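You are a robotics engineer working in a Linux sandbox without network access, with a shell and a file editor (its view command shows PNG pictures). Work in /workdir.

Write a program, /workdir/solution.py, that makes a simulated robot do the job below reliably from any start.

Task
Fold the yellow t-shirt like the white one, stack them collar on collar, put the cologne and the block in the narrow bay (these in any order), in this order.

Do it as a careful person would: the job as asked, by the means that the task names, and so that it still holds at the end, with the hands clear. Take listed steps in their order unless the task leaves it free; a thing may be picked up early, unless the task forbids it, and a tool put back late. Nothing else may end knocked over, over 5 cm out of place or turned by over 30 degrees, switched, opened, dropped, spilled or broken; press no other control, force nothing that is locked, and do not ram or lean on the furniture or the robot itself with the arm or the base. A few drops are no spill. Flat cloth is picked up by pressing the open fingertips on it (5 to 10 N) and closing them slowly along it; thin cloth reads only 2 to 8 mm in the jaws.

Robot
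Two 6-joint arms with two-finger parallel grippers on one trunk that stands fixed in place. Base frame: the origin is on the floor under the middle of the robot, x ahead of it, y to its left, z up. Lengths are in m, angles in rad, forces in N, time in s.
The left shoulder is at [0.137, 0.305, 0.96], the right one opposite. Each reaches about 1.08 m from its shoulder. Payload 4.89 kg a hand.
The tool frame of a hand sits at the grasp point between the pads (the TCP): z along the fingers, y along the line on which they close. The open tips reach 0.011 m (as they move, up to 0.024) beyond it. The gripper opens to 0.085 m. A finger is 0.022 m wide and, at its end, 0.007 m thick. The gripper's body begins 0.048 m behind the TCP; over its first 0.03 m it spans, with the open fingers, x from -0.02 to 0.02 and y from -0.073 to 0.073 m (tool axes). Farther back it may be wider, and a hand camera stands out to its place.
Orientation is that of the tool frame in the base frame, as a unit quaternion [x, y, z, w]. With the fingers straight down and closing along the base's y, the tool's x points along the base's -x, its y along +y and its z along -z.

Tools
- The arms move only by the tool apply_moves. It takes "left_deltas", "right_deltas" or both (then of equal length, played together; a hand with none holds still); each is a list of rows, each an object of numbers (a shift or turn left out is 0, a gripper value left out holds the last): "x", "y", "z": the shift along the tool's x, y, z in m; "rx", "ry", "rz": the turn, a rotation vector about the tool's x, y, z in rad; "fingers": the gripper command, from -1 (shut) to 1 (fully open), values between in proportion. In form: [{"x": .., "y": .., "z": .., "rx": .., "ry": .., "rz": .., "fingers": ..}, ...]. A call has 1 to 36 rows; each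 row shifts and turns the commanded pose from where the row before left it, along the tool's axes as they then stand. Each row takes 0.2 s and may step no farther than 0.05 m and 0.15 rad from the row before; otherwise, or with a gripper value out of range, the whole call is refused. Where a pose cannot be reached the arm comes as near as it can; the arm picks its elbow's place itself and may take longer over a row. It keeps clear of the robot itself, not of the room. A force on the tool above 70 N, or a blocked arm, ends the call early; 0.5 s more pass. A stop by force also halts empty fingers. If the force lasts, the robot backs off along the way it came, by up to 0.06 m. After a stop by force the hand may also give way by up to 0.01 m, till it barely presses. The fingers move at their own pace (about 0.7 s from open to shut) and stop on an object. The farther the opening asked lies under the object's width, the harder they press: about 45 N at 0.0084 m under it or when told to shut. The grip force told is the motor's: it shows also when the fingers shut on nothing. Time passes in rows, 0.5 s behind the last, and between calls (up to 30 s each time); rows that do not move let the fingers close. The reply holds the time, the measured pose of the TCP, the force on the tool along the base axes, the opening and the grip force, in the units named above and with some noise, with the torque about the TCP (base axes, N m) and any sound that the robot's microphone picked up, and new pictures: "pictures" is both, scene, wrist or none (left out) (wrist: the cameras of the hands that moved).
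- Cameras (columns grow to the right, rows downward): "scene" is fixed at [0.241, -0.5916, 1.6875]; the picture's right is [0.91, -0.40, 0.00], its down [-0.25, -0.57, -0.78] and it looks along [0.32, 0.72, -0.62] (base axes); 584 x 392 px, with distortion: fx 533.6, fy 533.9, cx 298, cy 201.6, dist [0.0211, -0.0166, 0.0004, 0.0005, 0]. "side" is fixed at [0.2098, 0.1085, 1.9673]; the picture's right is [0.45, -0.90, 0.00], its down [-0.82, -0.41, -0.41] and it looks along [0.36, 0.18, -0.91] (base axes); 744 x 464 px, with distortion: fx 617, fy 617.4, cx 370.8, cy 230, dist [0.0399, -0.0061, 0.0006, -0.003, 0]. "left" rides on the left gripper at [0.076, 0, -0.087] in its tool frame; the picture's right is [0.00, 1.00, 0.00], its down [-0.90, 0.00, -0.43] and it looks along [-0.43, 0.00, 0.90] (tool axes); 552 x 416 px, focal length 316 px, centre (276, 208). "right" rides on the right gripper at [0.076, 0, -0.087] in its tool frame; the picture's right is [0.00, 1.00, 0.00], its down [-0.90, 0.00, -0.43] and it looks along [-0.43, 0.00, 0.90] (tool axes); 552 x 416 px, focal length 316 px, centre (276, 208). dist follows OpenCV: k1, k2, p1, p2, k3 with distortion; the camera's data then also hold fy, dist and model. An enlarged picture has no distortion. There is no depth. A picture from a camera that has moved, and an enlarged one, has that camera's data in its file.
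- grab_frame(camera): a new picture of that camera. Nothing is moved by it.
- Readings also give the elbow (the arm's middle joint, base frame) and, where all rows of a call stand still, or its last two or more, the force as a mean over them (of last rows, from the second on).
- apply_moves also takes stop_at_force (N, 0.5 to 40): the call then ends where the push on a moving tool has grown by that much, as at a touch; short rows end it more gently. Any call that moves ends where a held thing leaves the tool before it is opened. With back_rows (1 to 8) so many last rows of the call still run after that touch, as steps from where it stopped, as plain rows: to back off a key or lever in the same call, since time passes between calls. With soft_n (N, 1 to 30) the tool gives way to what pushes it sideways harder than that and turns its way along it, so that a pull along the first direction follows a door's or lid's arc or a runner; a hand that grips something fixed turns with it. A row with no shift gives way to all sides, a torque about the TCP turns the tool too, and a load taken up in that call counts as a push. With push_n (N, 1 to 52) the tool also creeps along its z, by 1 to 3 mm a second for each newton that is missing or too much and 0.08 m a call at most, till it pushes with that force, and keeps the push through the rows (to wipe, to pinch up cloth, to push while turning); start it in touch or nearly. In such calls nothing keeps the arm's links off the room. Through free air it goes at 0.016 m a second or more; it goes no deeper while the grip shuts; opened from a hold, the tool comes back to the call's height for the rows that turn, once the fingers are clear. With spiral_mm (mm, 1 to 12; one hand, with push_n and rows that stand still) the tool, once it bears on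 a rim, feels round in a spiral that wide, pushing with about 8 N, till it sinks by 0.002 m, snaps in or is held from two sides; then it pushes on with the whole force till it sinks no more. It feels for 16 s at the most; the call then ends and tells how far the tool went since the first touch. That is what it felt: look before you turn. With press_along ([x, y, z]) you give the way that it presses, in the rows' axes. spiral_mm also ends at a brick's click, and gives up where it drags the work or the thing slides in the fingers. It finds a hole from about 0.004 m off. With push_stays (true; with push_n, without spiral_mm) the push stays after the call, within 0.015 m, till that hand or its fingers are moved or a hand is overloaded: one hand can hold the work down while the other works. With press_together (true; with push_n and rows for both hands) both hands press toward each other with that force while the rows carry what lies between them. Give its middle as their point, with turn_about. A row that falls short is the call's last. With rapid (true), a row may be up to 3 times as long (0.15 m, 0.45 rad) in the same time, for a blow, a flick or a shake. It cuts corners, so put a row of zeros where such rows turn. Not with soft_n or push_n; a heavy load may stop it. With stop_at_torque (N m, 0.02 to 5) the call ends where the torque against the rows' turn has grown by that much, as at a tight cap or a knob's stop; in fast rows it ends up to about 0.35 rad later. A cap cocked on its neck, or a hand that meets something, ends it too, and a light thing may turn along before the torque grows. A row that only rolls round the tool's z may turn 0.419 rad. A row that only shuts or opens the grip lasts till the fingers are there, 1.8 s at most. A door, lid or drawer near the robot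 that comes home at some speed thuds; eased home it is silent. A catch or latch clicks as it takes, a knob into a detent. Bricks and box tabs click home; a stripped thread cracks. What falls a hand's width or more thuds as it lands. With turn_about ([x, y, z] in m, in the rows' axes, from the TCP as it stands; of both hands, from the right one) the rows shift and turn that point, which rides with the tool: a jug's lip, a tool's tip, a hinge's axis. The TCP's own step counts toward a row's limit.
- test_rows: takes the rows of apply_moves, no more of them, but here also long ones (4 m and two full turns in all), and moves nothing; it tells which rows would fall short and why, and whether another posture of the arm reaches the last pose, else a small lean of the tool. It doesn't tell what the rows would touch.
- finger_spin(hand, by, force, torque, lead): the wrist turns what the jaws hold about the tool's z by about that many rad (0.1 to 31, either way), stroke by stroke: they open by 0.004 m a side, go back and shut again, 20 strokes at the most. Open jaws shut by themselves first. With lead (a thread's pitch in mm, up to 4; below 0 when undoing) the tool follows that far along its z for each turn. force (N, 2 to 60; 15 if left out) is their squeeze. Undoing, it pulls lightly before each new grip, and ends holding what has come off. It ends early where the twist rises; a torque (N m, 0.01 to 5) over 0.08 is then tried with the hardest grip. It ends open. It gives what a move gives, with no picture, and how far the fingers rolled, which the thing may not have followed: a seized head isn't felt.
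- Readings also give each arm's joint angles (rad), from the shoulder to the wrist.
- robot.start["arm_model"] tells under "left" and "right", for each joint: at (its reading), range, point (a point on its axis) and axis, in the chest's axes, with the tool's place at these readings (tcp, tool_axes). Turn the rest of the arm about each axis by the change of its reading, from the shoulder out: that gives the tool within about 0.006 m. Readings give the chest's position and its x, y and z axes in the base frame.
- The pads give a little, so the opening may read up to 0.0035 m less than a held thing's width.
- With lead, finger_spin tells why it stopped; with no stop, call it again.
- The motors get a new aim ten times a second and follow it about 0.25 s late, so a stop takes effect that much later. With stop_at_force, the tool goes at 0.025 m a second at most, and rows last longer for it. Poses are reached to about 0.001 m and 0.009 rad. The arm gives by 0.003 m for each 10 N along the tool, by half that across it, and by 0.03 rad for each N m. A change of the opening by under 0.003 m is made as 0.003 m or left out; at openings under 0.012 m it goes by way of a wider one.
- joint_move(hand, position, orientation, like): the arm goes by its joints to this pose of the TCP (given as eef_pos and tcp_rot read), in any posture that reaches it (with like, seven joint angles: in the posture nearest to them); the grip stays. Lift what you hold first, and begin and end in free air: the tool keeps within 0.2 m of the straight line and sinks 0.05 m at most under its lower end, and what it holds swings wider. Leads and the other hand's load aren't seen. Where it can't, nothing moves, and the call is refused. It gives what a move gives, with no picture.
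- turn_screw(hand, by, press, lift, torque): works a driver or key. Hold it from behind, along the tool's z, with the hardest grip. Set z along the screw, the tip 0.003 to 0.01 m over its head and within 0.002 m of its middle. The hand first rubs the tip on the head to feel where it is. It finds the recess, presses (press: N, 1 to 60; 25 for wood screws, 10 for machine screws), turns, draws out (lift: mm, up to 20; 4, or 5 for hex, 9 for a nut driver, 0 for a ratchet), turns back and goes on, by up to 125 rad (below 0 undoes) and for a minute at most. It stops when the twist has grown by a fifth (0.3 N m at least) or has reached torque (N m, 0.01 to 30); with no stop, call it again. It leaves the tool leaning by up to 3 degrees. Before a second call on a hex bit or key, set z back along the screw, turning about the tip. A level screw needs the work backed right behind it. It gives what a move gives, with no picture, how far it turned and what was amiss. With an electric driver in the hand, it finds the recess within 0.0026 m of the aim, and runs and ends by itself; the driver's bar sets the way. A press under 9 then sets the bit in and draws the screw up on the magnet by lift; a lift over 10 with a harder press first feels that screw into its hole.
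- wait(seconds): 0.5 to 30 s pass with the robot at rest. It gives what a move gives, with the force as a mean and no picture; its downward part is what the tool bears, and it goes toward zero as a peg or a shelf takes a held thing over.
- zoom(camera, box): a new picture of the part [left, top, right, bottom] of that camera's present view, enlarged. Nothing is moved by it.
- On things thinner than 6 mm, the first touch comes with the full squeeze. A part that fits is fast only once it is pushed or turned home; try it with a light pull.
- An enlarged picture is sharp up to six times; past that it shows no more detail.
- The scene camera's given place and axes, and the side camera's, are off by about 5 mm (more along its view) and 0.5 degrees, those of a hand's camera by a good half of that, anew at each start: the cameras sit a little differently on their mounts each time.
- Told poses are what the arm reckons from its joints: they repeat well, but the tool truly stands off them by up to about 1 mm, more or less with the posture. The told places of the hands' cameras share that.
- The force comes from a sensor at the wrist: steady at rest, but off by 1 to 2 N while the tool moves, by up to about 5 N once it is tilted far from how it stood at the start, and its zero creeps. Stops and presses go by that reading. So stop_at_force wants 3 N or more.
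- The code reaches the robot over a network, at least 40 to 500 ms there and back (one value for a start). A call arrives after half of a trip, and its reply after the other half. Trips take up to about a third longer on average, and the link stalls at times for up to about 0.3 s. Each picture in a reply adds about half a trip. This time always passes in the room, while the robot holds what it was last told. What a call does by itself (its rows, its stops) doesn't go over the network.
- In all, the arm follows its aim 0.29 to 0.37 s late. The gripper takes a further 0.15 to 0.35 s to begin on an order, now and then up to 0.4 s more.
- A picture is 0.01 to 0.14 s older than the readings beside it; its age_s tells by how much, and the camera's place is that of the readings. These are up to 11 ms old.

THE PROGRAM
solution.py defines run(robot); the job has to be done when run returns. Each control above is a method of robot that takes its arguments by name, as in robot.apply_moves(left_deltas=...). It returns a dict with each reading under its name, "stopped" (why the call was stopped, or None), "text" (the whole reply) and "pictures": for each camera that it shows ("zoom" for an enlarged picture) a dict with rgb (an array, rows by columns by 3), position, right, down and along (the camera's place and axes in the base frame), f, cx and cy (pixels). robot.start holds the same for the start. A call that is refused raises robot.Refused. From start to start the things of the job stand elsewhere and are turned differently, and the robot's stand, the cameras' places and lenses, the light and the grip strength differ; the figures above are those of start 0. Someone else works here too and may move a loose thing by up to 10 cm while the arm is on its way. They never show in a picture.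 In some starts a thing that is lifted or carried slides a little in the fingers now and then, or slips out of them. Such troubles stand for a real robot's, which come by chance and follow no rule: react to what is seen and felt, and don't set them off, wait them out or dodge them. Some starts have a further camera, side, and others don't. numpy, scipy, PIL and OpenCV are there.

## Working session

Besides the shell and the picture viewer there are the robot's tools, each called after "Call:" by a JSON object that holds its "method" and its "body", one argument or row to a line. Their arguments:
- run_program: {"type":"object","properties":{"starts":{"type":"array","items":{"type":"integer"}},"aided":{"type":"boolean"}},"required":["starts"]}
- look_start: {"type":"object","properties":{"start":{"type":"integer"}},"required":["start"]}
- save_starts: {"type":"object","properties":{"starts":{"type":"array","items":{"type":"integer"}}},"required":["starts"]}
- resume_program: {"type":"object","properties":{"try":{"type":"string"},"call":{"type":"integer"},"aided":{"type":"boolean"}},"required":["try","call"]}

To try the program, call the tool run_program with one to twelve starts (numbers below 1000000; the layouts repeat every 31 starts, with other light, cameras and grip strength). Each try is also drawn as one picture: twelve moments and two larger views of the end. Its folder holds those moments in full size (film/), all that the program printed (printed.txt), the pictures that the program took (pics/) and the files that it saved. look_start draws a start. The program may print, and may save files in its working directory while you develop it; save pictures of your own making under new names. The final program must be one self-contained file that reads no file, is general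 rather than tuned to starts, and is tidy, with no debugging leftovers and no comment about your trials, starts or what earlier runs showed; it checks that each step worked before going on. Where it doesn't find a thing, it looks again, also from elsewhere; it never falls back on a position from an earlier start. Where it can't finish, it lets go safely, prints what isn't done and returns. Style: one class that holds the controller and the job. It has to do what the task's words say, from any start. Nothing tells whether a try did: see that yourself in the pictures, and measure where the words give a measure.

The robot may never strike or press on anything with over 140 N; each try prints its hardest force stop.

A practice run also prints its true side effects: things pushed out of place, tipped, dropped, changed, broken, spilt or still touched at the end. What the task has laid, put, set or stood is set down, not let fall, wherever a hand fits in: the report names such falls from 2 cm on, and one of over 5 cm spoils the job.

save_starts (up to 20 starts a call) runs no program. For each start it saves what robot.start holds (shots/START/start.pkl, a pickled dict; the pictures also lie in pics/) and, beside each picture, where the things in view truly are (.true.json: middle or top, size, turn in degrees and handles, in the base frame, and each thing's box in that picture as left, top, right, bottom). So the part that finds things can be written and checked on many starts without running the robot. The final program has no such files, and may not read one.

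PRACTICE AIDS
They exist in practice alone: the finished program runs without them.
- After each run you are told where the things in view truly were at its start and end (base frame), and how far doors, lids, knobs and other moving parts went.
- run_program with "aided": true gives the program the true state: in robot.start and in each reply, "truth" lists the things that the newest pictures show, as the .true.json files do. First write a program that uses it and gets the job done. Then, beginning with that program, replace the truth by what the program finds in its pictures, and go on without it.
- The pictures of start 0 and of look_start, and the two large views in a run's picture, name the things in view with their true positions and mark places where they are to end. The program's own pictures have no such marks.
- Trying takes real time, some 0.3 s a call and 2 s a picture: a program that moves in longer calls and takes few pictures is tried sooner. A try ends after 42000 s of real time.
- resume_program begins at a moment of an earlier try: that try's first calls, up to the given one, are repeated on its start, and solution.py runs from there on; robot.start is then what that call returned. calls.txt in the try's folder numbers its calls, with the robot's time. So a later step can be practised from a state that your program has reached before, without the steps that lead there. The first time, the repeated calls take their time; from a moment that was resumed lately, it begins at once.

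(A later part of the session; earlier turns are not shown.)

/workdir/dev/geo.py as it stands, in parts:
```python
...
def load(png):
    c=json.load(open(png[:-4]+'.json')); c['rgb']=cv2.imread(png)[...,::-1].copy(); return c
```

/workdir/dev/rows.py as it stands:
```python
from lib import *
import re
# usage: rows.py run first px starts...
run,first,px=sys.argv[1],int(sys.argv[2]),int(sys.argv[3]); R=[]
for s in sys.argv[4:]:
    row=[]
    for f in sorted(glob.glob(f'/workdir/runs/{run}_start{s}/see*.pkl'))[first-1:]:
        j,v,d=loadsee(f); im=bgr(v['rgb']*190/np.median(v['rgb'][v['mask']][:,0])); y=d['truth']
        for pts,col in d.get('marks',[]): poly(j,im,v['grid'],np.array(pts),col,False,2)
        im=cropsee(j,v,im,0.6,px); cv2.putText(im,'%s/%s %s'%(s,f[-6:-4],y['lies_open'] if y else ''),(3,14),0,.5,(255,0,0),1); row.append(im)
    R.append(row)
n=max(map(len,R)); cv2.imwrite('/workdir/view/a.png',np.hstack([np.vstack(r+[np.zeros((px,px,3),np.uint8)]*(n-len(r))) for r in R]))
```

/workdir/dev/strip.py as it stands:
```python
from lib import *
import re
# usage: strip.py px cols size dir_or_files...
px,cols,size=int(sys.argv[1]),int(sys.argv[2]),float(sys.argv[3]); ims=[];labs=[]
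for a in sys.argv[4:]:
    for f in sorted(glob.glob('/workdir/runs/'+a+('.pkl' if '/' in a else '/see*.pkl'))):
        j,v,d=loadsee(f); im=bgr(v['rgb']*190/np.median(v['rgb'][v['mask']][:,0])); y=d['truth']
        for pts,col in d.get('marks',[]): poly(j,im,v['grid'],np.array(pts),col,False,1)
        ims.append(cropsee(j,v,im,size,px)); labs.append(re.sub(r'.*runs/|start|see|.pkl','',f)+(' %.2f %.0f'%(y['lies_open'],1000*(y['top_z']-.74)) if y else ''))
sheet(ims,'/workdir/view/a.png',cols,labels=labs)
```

View /workdir/view/b.png

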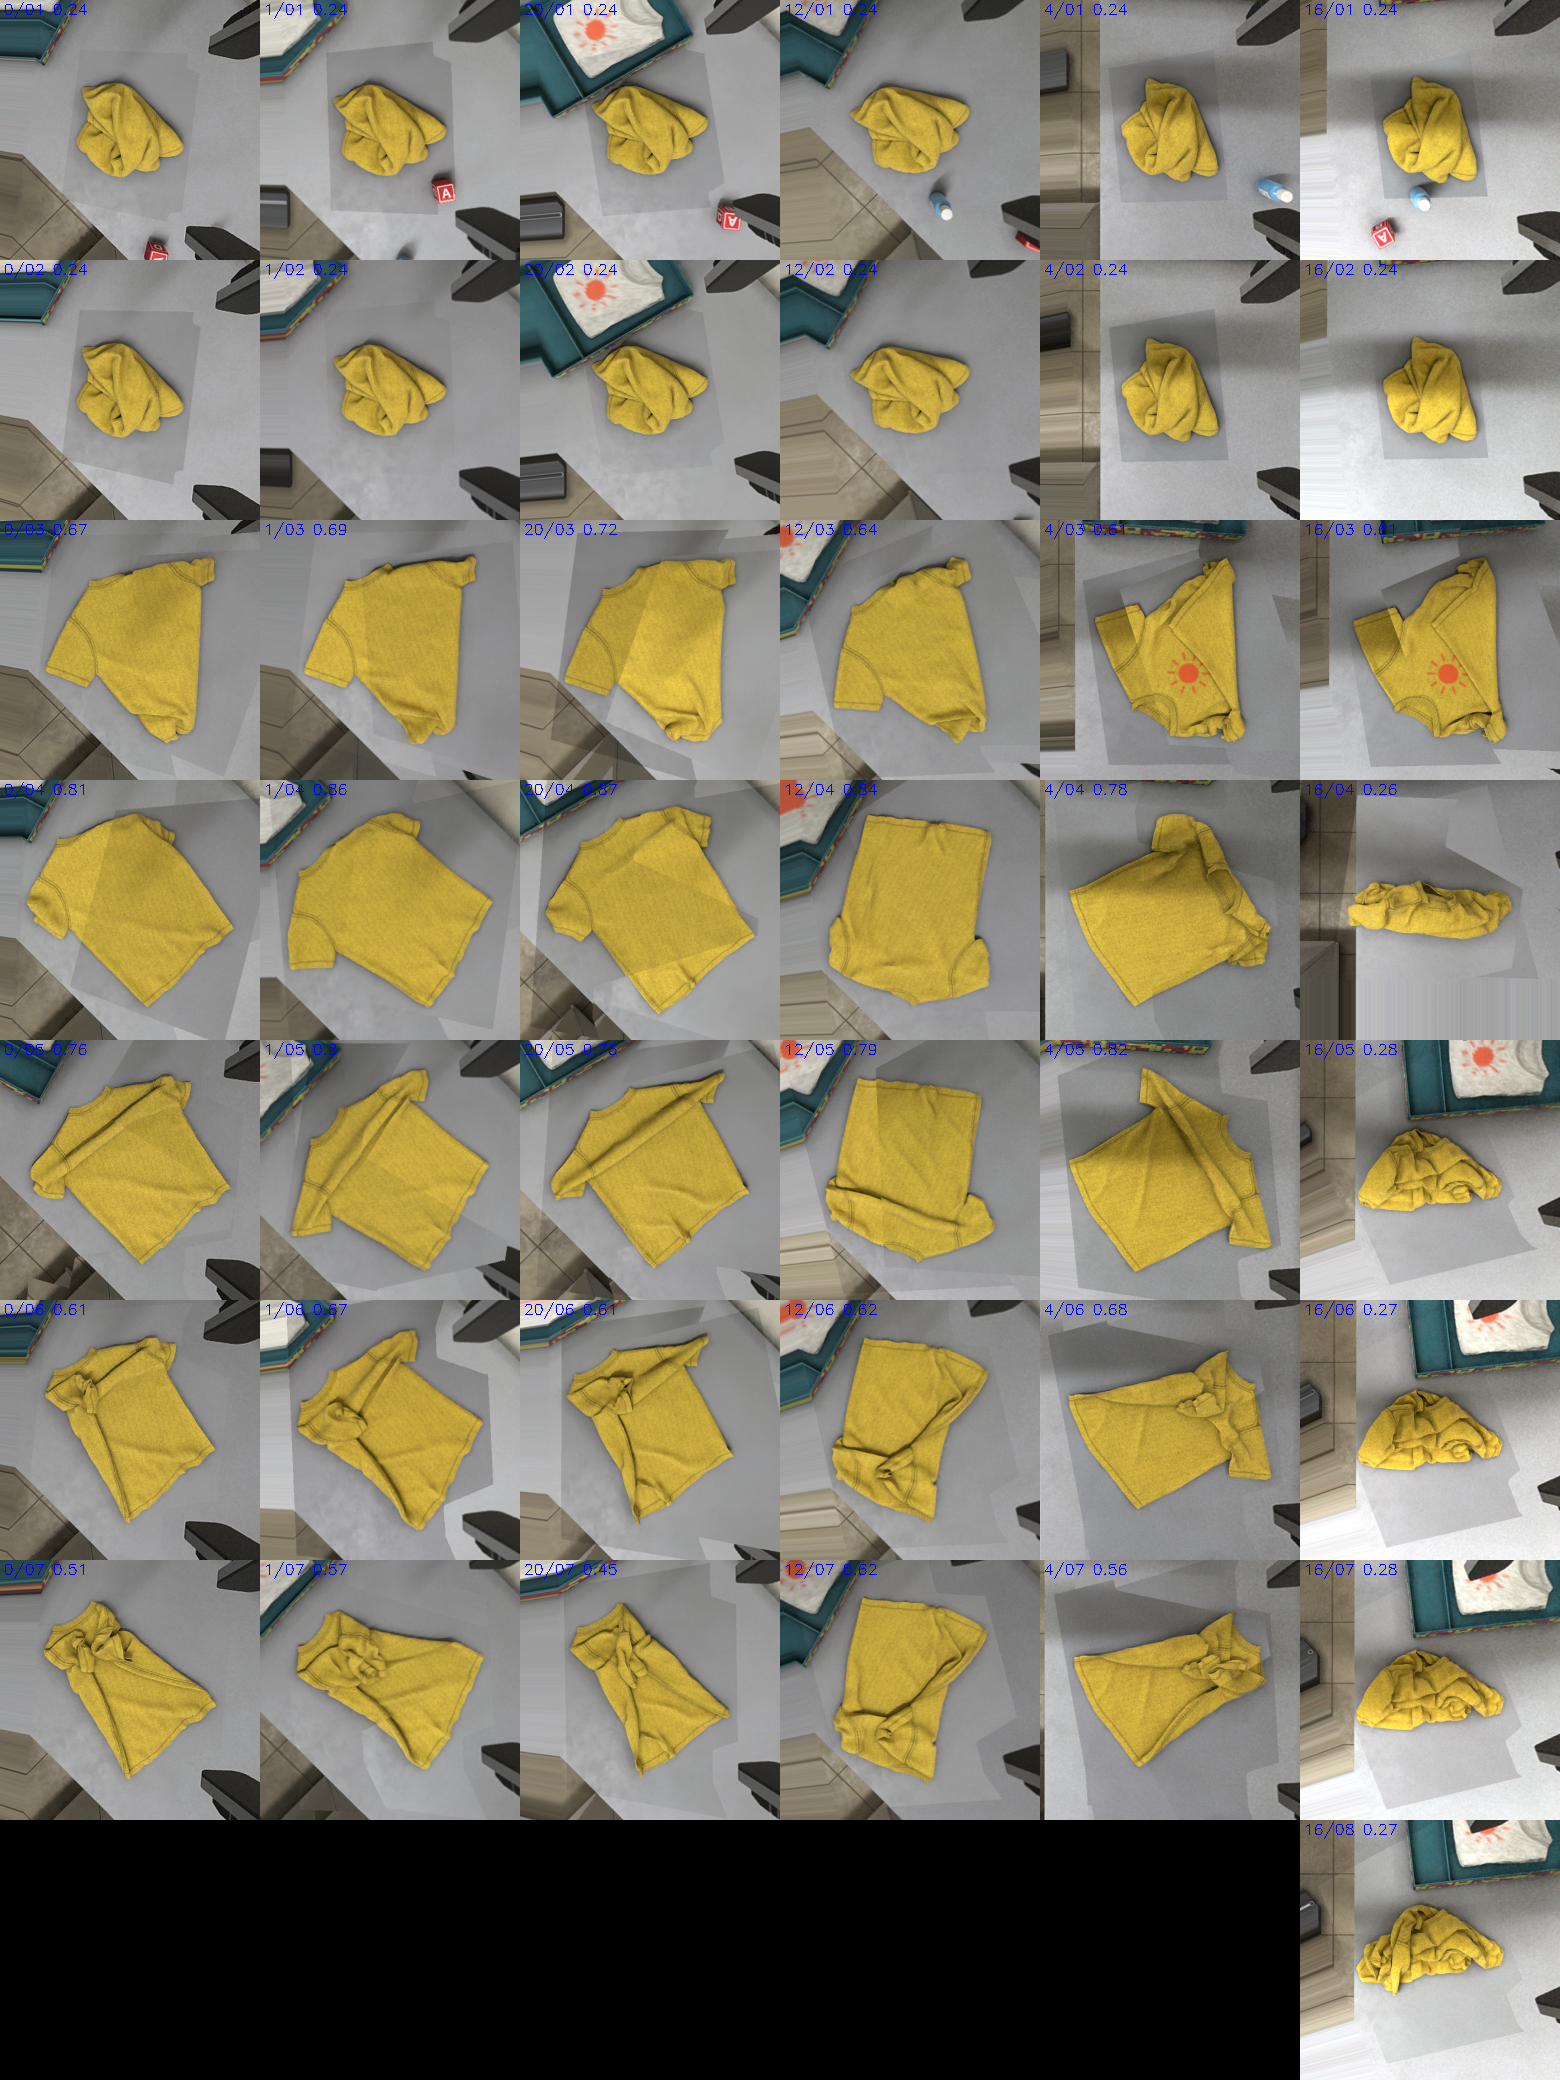

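View /workdir/view/a.png

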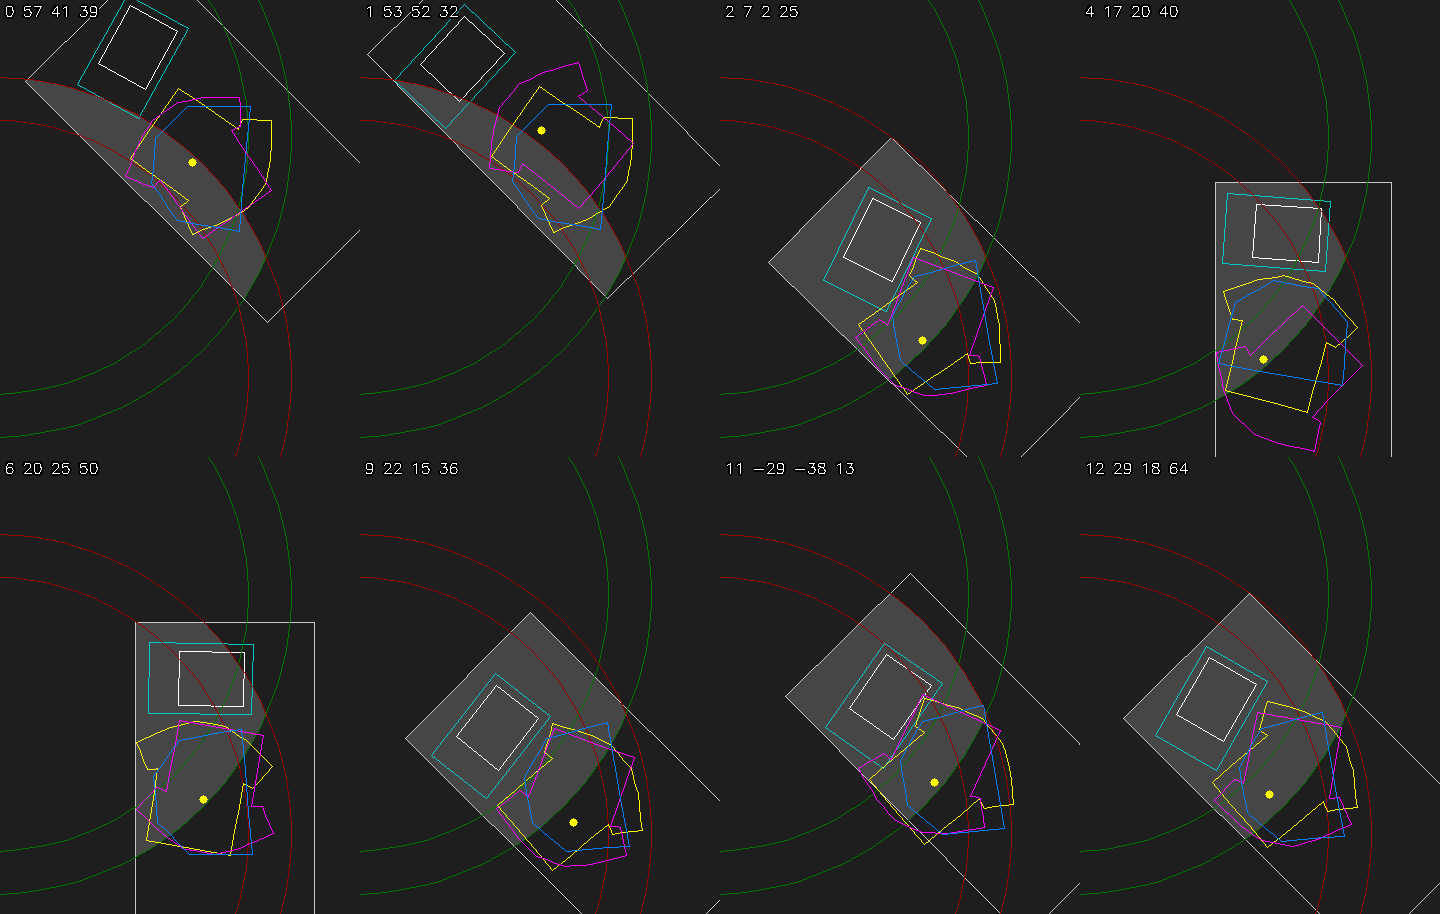

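View /workdir/start0/pics/000_side.png

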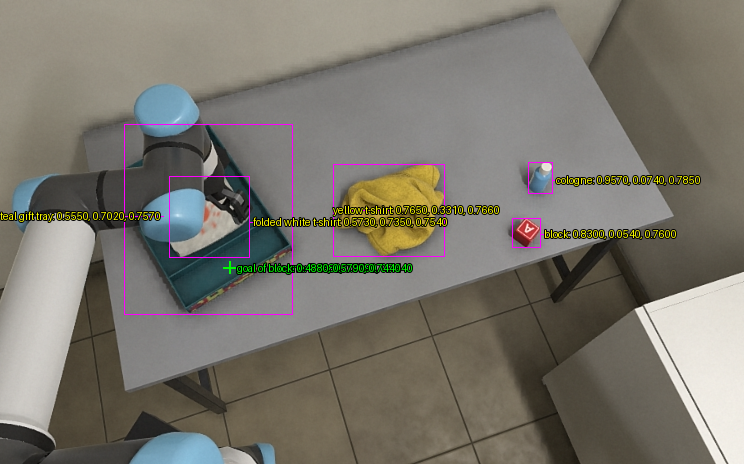

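```bash
cd /workdir; cat dev/e9.py; cat dev/build.sh; cat dev/truth.py; python - <<'E'
import pickle
d=pickle.load(open('/workdir/runs/014_start1/see04.pkl','rb')); print(d['truth'])
E
cd dev; python strip.py 520 3 0.62 014_start0/see04 014_start1/see04 014_start20/see04 014_start12/see04 014_start4/see04 014_start6/see04 014_start19/see04 014_start29/see04 014_start2/see04
```

```text
def run(robot):
    import os; S=int(os.getcwd().split('start')[-1])
    j=Dev(robot); j.survey(); j.see_shirt(); j.clear_work_area()
    k=[0,1,20,5,2,9,12,4,6,16,19,29].index(S); X=[.135,.15,.165][k%3]
    for _ in range(4):
        if j.shake_out(j.see_shirt()): break
    for _ in range(3):
        v=j.see_shirt(); F=j.fit_pattern(v); j.note('score %.2f up %d'%(F['score'],j.face_up(v)))
        if F['score']<.2: j.shake_out(v); continue
        if j.hang_by_shoulders(v,F,X): break
    v=j.see_shirt(); F=j.fit_pattern(v); j.note('score %.2f up %d'%(F['score'],j.face_up(v)))
    if F['score']<.35 or v['area']<.115:
        j.hang_by_shoulders(v,F,X); v=j.see_shirt(); F=j.fit_pattern(v)
    j.stretch_sleeves(v,F); v=j.see_shirt(); F=j.fit_pattern(v); O,A=F['origin'],F['axes']
    for n,sd in enumerate((1,-1)):
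        var=(k+2*n)%4; j.note('variant %d'%var)
        g=j.edge_grip(v,O+np.array([.283,sd*.212])@A,0.016 if var%2 else 0.013)[0]; q=(g-O)@A.T; j.note('sleeve %s'%q)
        j.turn_flap(g,-sd*A[1],abs(q[1])-.092,[.045,.045,.02,.02][var],square=var%2,wipe=[0,0,.04,.04][var],spare=[.02,.02,.03,.02][var]); v=j.see_shirt()
#!/bin/bash
# usage: build.sh [dev tail]
cd /workdir; cat src/[a-y]_*.py ${1:-src/z_run.py} > solution.py; python3 -m py_compile solution.py
import json,numpy as np
def truth(i):
    t={}
    for c in ('scene','side','left','right'):
        try:
            for o in json.load(open(f'/workdir/shots/{i}/pics/000_{c}.true.json'))['things']: t[o['name']]=o
        except FileNotFoundError: pass
    return t
{'name': 'yellow t-shirt', 'centre': [0.755, 0.473, 0.745], 'corners': [[0.708, 0.655, 0.743], [0.542, 0.322, 0.749], [0.854, 0.231, 0.742], [1.004, 0.477, 0.743]], 'top_z': 0.768, 'own_corners': [[1.004, 0.477, 0.743], [0.856, 0.235, 0.751], [0.537, 0.332, 0.75], [0.803, 0.647, 0.741]], 'lies_open': 0.86, 'neck': [0.605, 0.578, 0.742]}
```

View /workdir/view/a.png

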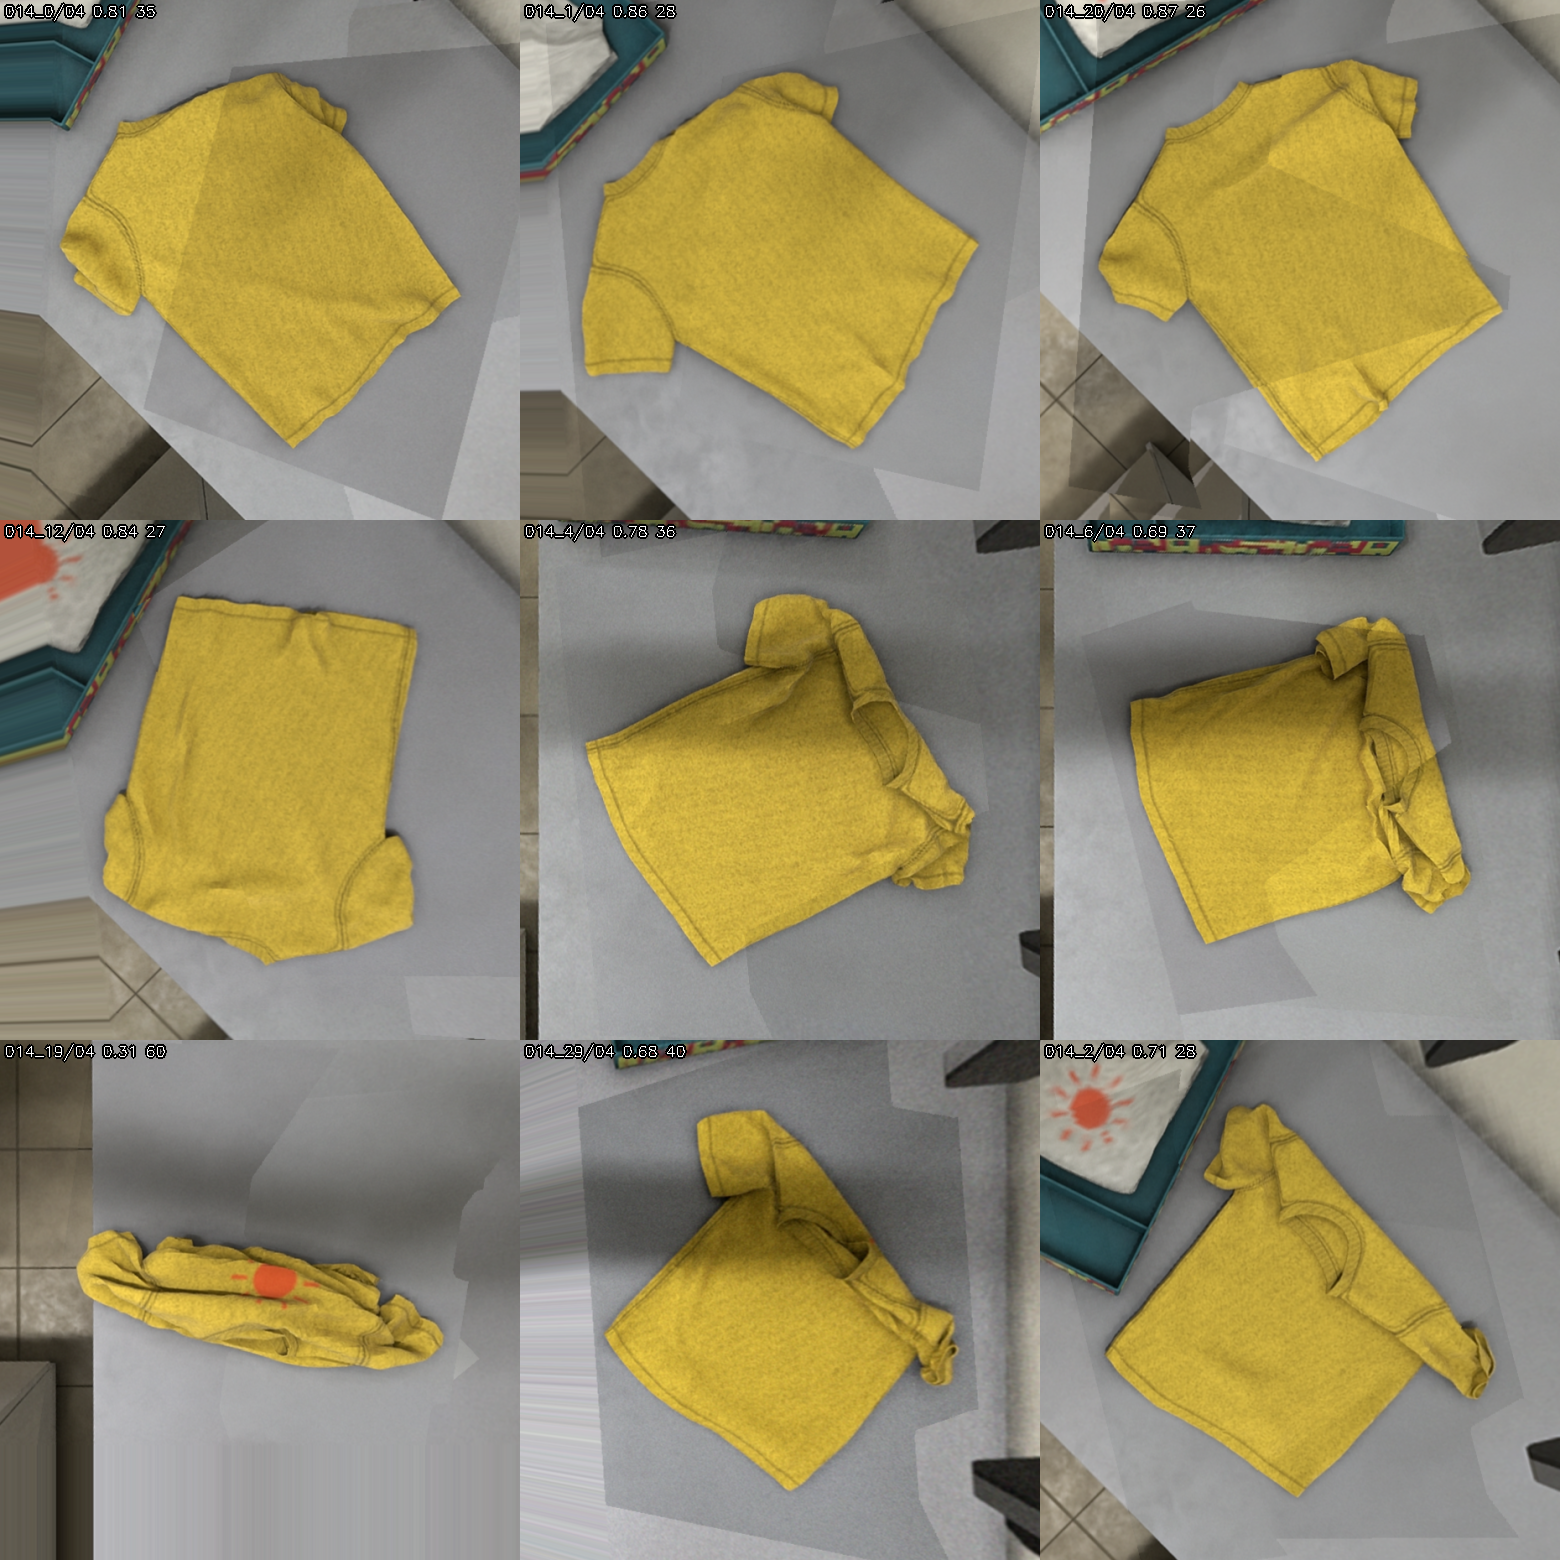

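```bash
cd /workdir/dev; for r in 010_start4 010_start6 011_start4 012_start0 012_start1 012_start16 012_start4 012_start6 013_start6; do echo == $r; grep -v -e pinch -e parking -e table ../runs/$r/log.txt | cut -c11-70 | tr '\n' ';' | cut -c1-700; echo; done; python rows.py 012 3 220 0 1 20 2 4 6 16
```

```text
== 010_start4

== 010_start6

== 011_start4

== 012_start0
   see01 area 0.0351 (0.24, 0.813) call 14;   see02 area 0.0351 (0.24, 0.813) call 37; hanging the shirt by two corners; the shirt hangs 0.38 m wide;   see03 area 0.0902 (0.61, 0.774) call 51; score 0.28 up 1; pulling the shirt within reach of the right hand;   see04 area 0.0669 (0.46, 0.778) call 59; score 0.17 up 1; hanging the shirt by two corners;   see05 area 0.0676 (0.46, 0.777) call 67; score 0.17 up 1; hanging the shirt by two corners; the shirt hangs 0.45 m wide;   see06 area 0.0785 (0.53, 0.776) call 81; score 0.32 up 0; the shirt hangs 0.23 m wide;   see07 area 0.1271 (0.84, 0.783) call 95;

== 012_start1
   see01 area 0.0349 (0.24, 0.813) call 12; STOP stopped in row 9 (left hand): the held thing left the ;   see02 area 0.0349 (0.24, 0.813) call 46; hanging the shirt by two corners; the shirt hangs 0.38 m wide;   see03 area 0.0915 (0.63, 0.773) call 60; score 0.28 up 1; pulling the shirt within reach of the right hand;   see04 area 0.0708 (0.49, 0.781) call 71; score 0.17 up 1; hanging the shirt by two corners; the shirt hangs 0.45 m wide;   see05 area 0.0942 (0.63, 0.772) call 85; score 0.37 up 1; pulling the shirt within reach of the right hand;   see06 area 0.0762 (0.52, 0.776) call 96; score 0.21 up 1; the shirt hangs 0.17 m wide;   see07 area 0.0569 (0.39, 0.803) call 110;

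== 012_start16
   see01 area 0.0351 (0.24, 0.813) call 12;   see02 area 0.0350 (0.24, 0.813) call 35; hanging the shirt by two corners; the shirt hangs 0.38 m wide;   see03 area 0.1040 (0.7, 0.774) call 46; score 0.41 up 0; pulling the shirt within reach of the left hand;   see04 area 0.0793 (0.54, 0.774) call 54; score 0.24 up 0;   see05 area 0.0799 (0.54, 0.774) call 62; score 0.24 up 0; the shirt hangs 0.32 m wide;   see06 area 0.1313 (0.88, 0.773) call 76; score 0.52 up 0; the shirt hangs 0.27 m wide;   see07 area 0.1232 (0.82, 0.772) call 90;

== 012_start4
   see01 area 0.0344 (0.24, 0.813) call 12;   see02 area 0.0345 (0.24, 0.813) call 35; hanging the shirt by two corners; the shirt hangs 0.37 m wide;   see03 area 0.0994 (0.67, 0.779) call 46; score 0.32 up 0; pulling the shirt within reach of the left hand;   see04 area 0.0727 (0.5, 0.774) call 54; score 0.16 up 0; hanging the shirt by two corners; the shirt hangs 0.44 m wide;   see05 area 0.0975 (0.67, 0.775) call 65; score 0.36 up 0; pulling the shirt within reach of the left hand;   see06 area 0.0701 (0.49, 0.779) call 73; score 0.19 up 0; the shirt hangs 0.12 m wide;   see07 area 0.0653 (0.44, 0.793) call 87;

== 012_start6
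   see01 area 0.0354 (0.24, 0.813) call 14;   see02 area 0.0354 (0.24, 0.813) call 37; hanging the shirt by two corners; the shirt hangs 0.38 m wide;   see03 area 0.1063 (0.71, 0.776) call 48; score 0.44 up 0; pulling the shirt within reach of the left hand;   see04 area 0.0837 (0.57, 0.777) call 56; score 0.27 up 0; the shirt hangs 0.37 m wide;   see05 area 0.1287 (0.85, 0.767) call 70; score 0.49 up 0; the shirt hangs 0.25 m wide;   see06 area 0.1279 (0.84, 0.772) call 84;

== 013_start6
 TEXT 1.61 times; it has an f, cx and cy of its own; sleeve [0.327 0.189] -> [ 0.327 -0.009];   see06 area 0.0969 (0.65, 0.784) call 81; hem [0.039 0.101] -> [0.039 0.079];   see07 area 0.0957 (0.64, 0.784) call 89; sleeve [ 0.284 -0.203] -> [0.284 0.023];   see08 area 0.0631 (0.43, 0.804) call 97; hem [ 0.022 -0.081] -> [ 0.022 -0.099];
grep: ../runs/010_start4/log.txt: No such file or directory
grep: ../runs/010_start6/log.txt: No such file or directory
grep: ../runs/011_start4/log.txt: No such file or directory
```

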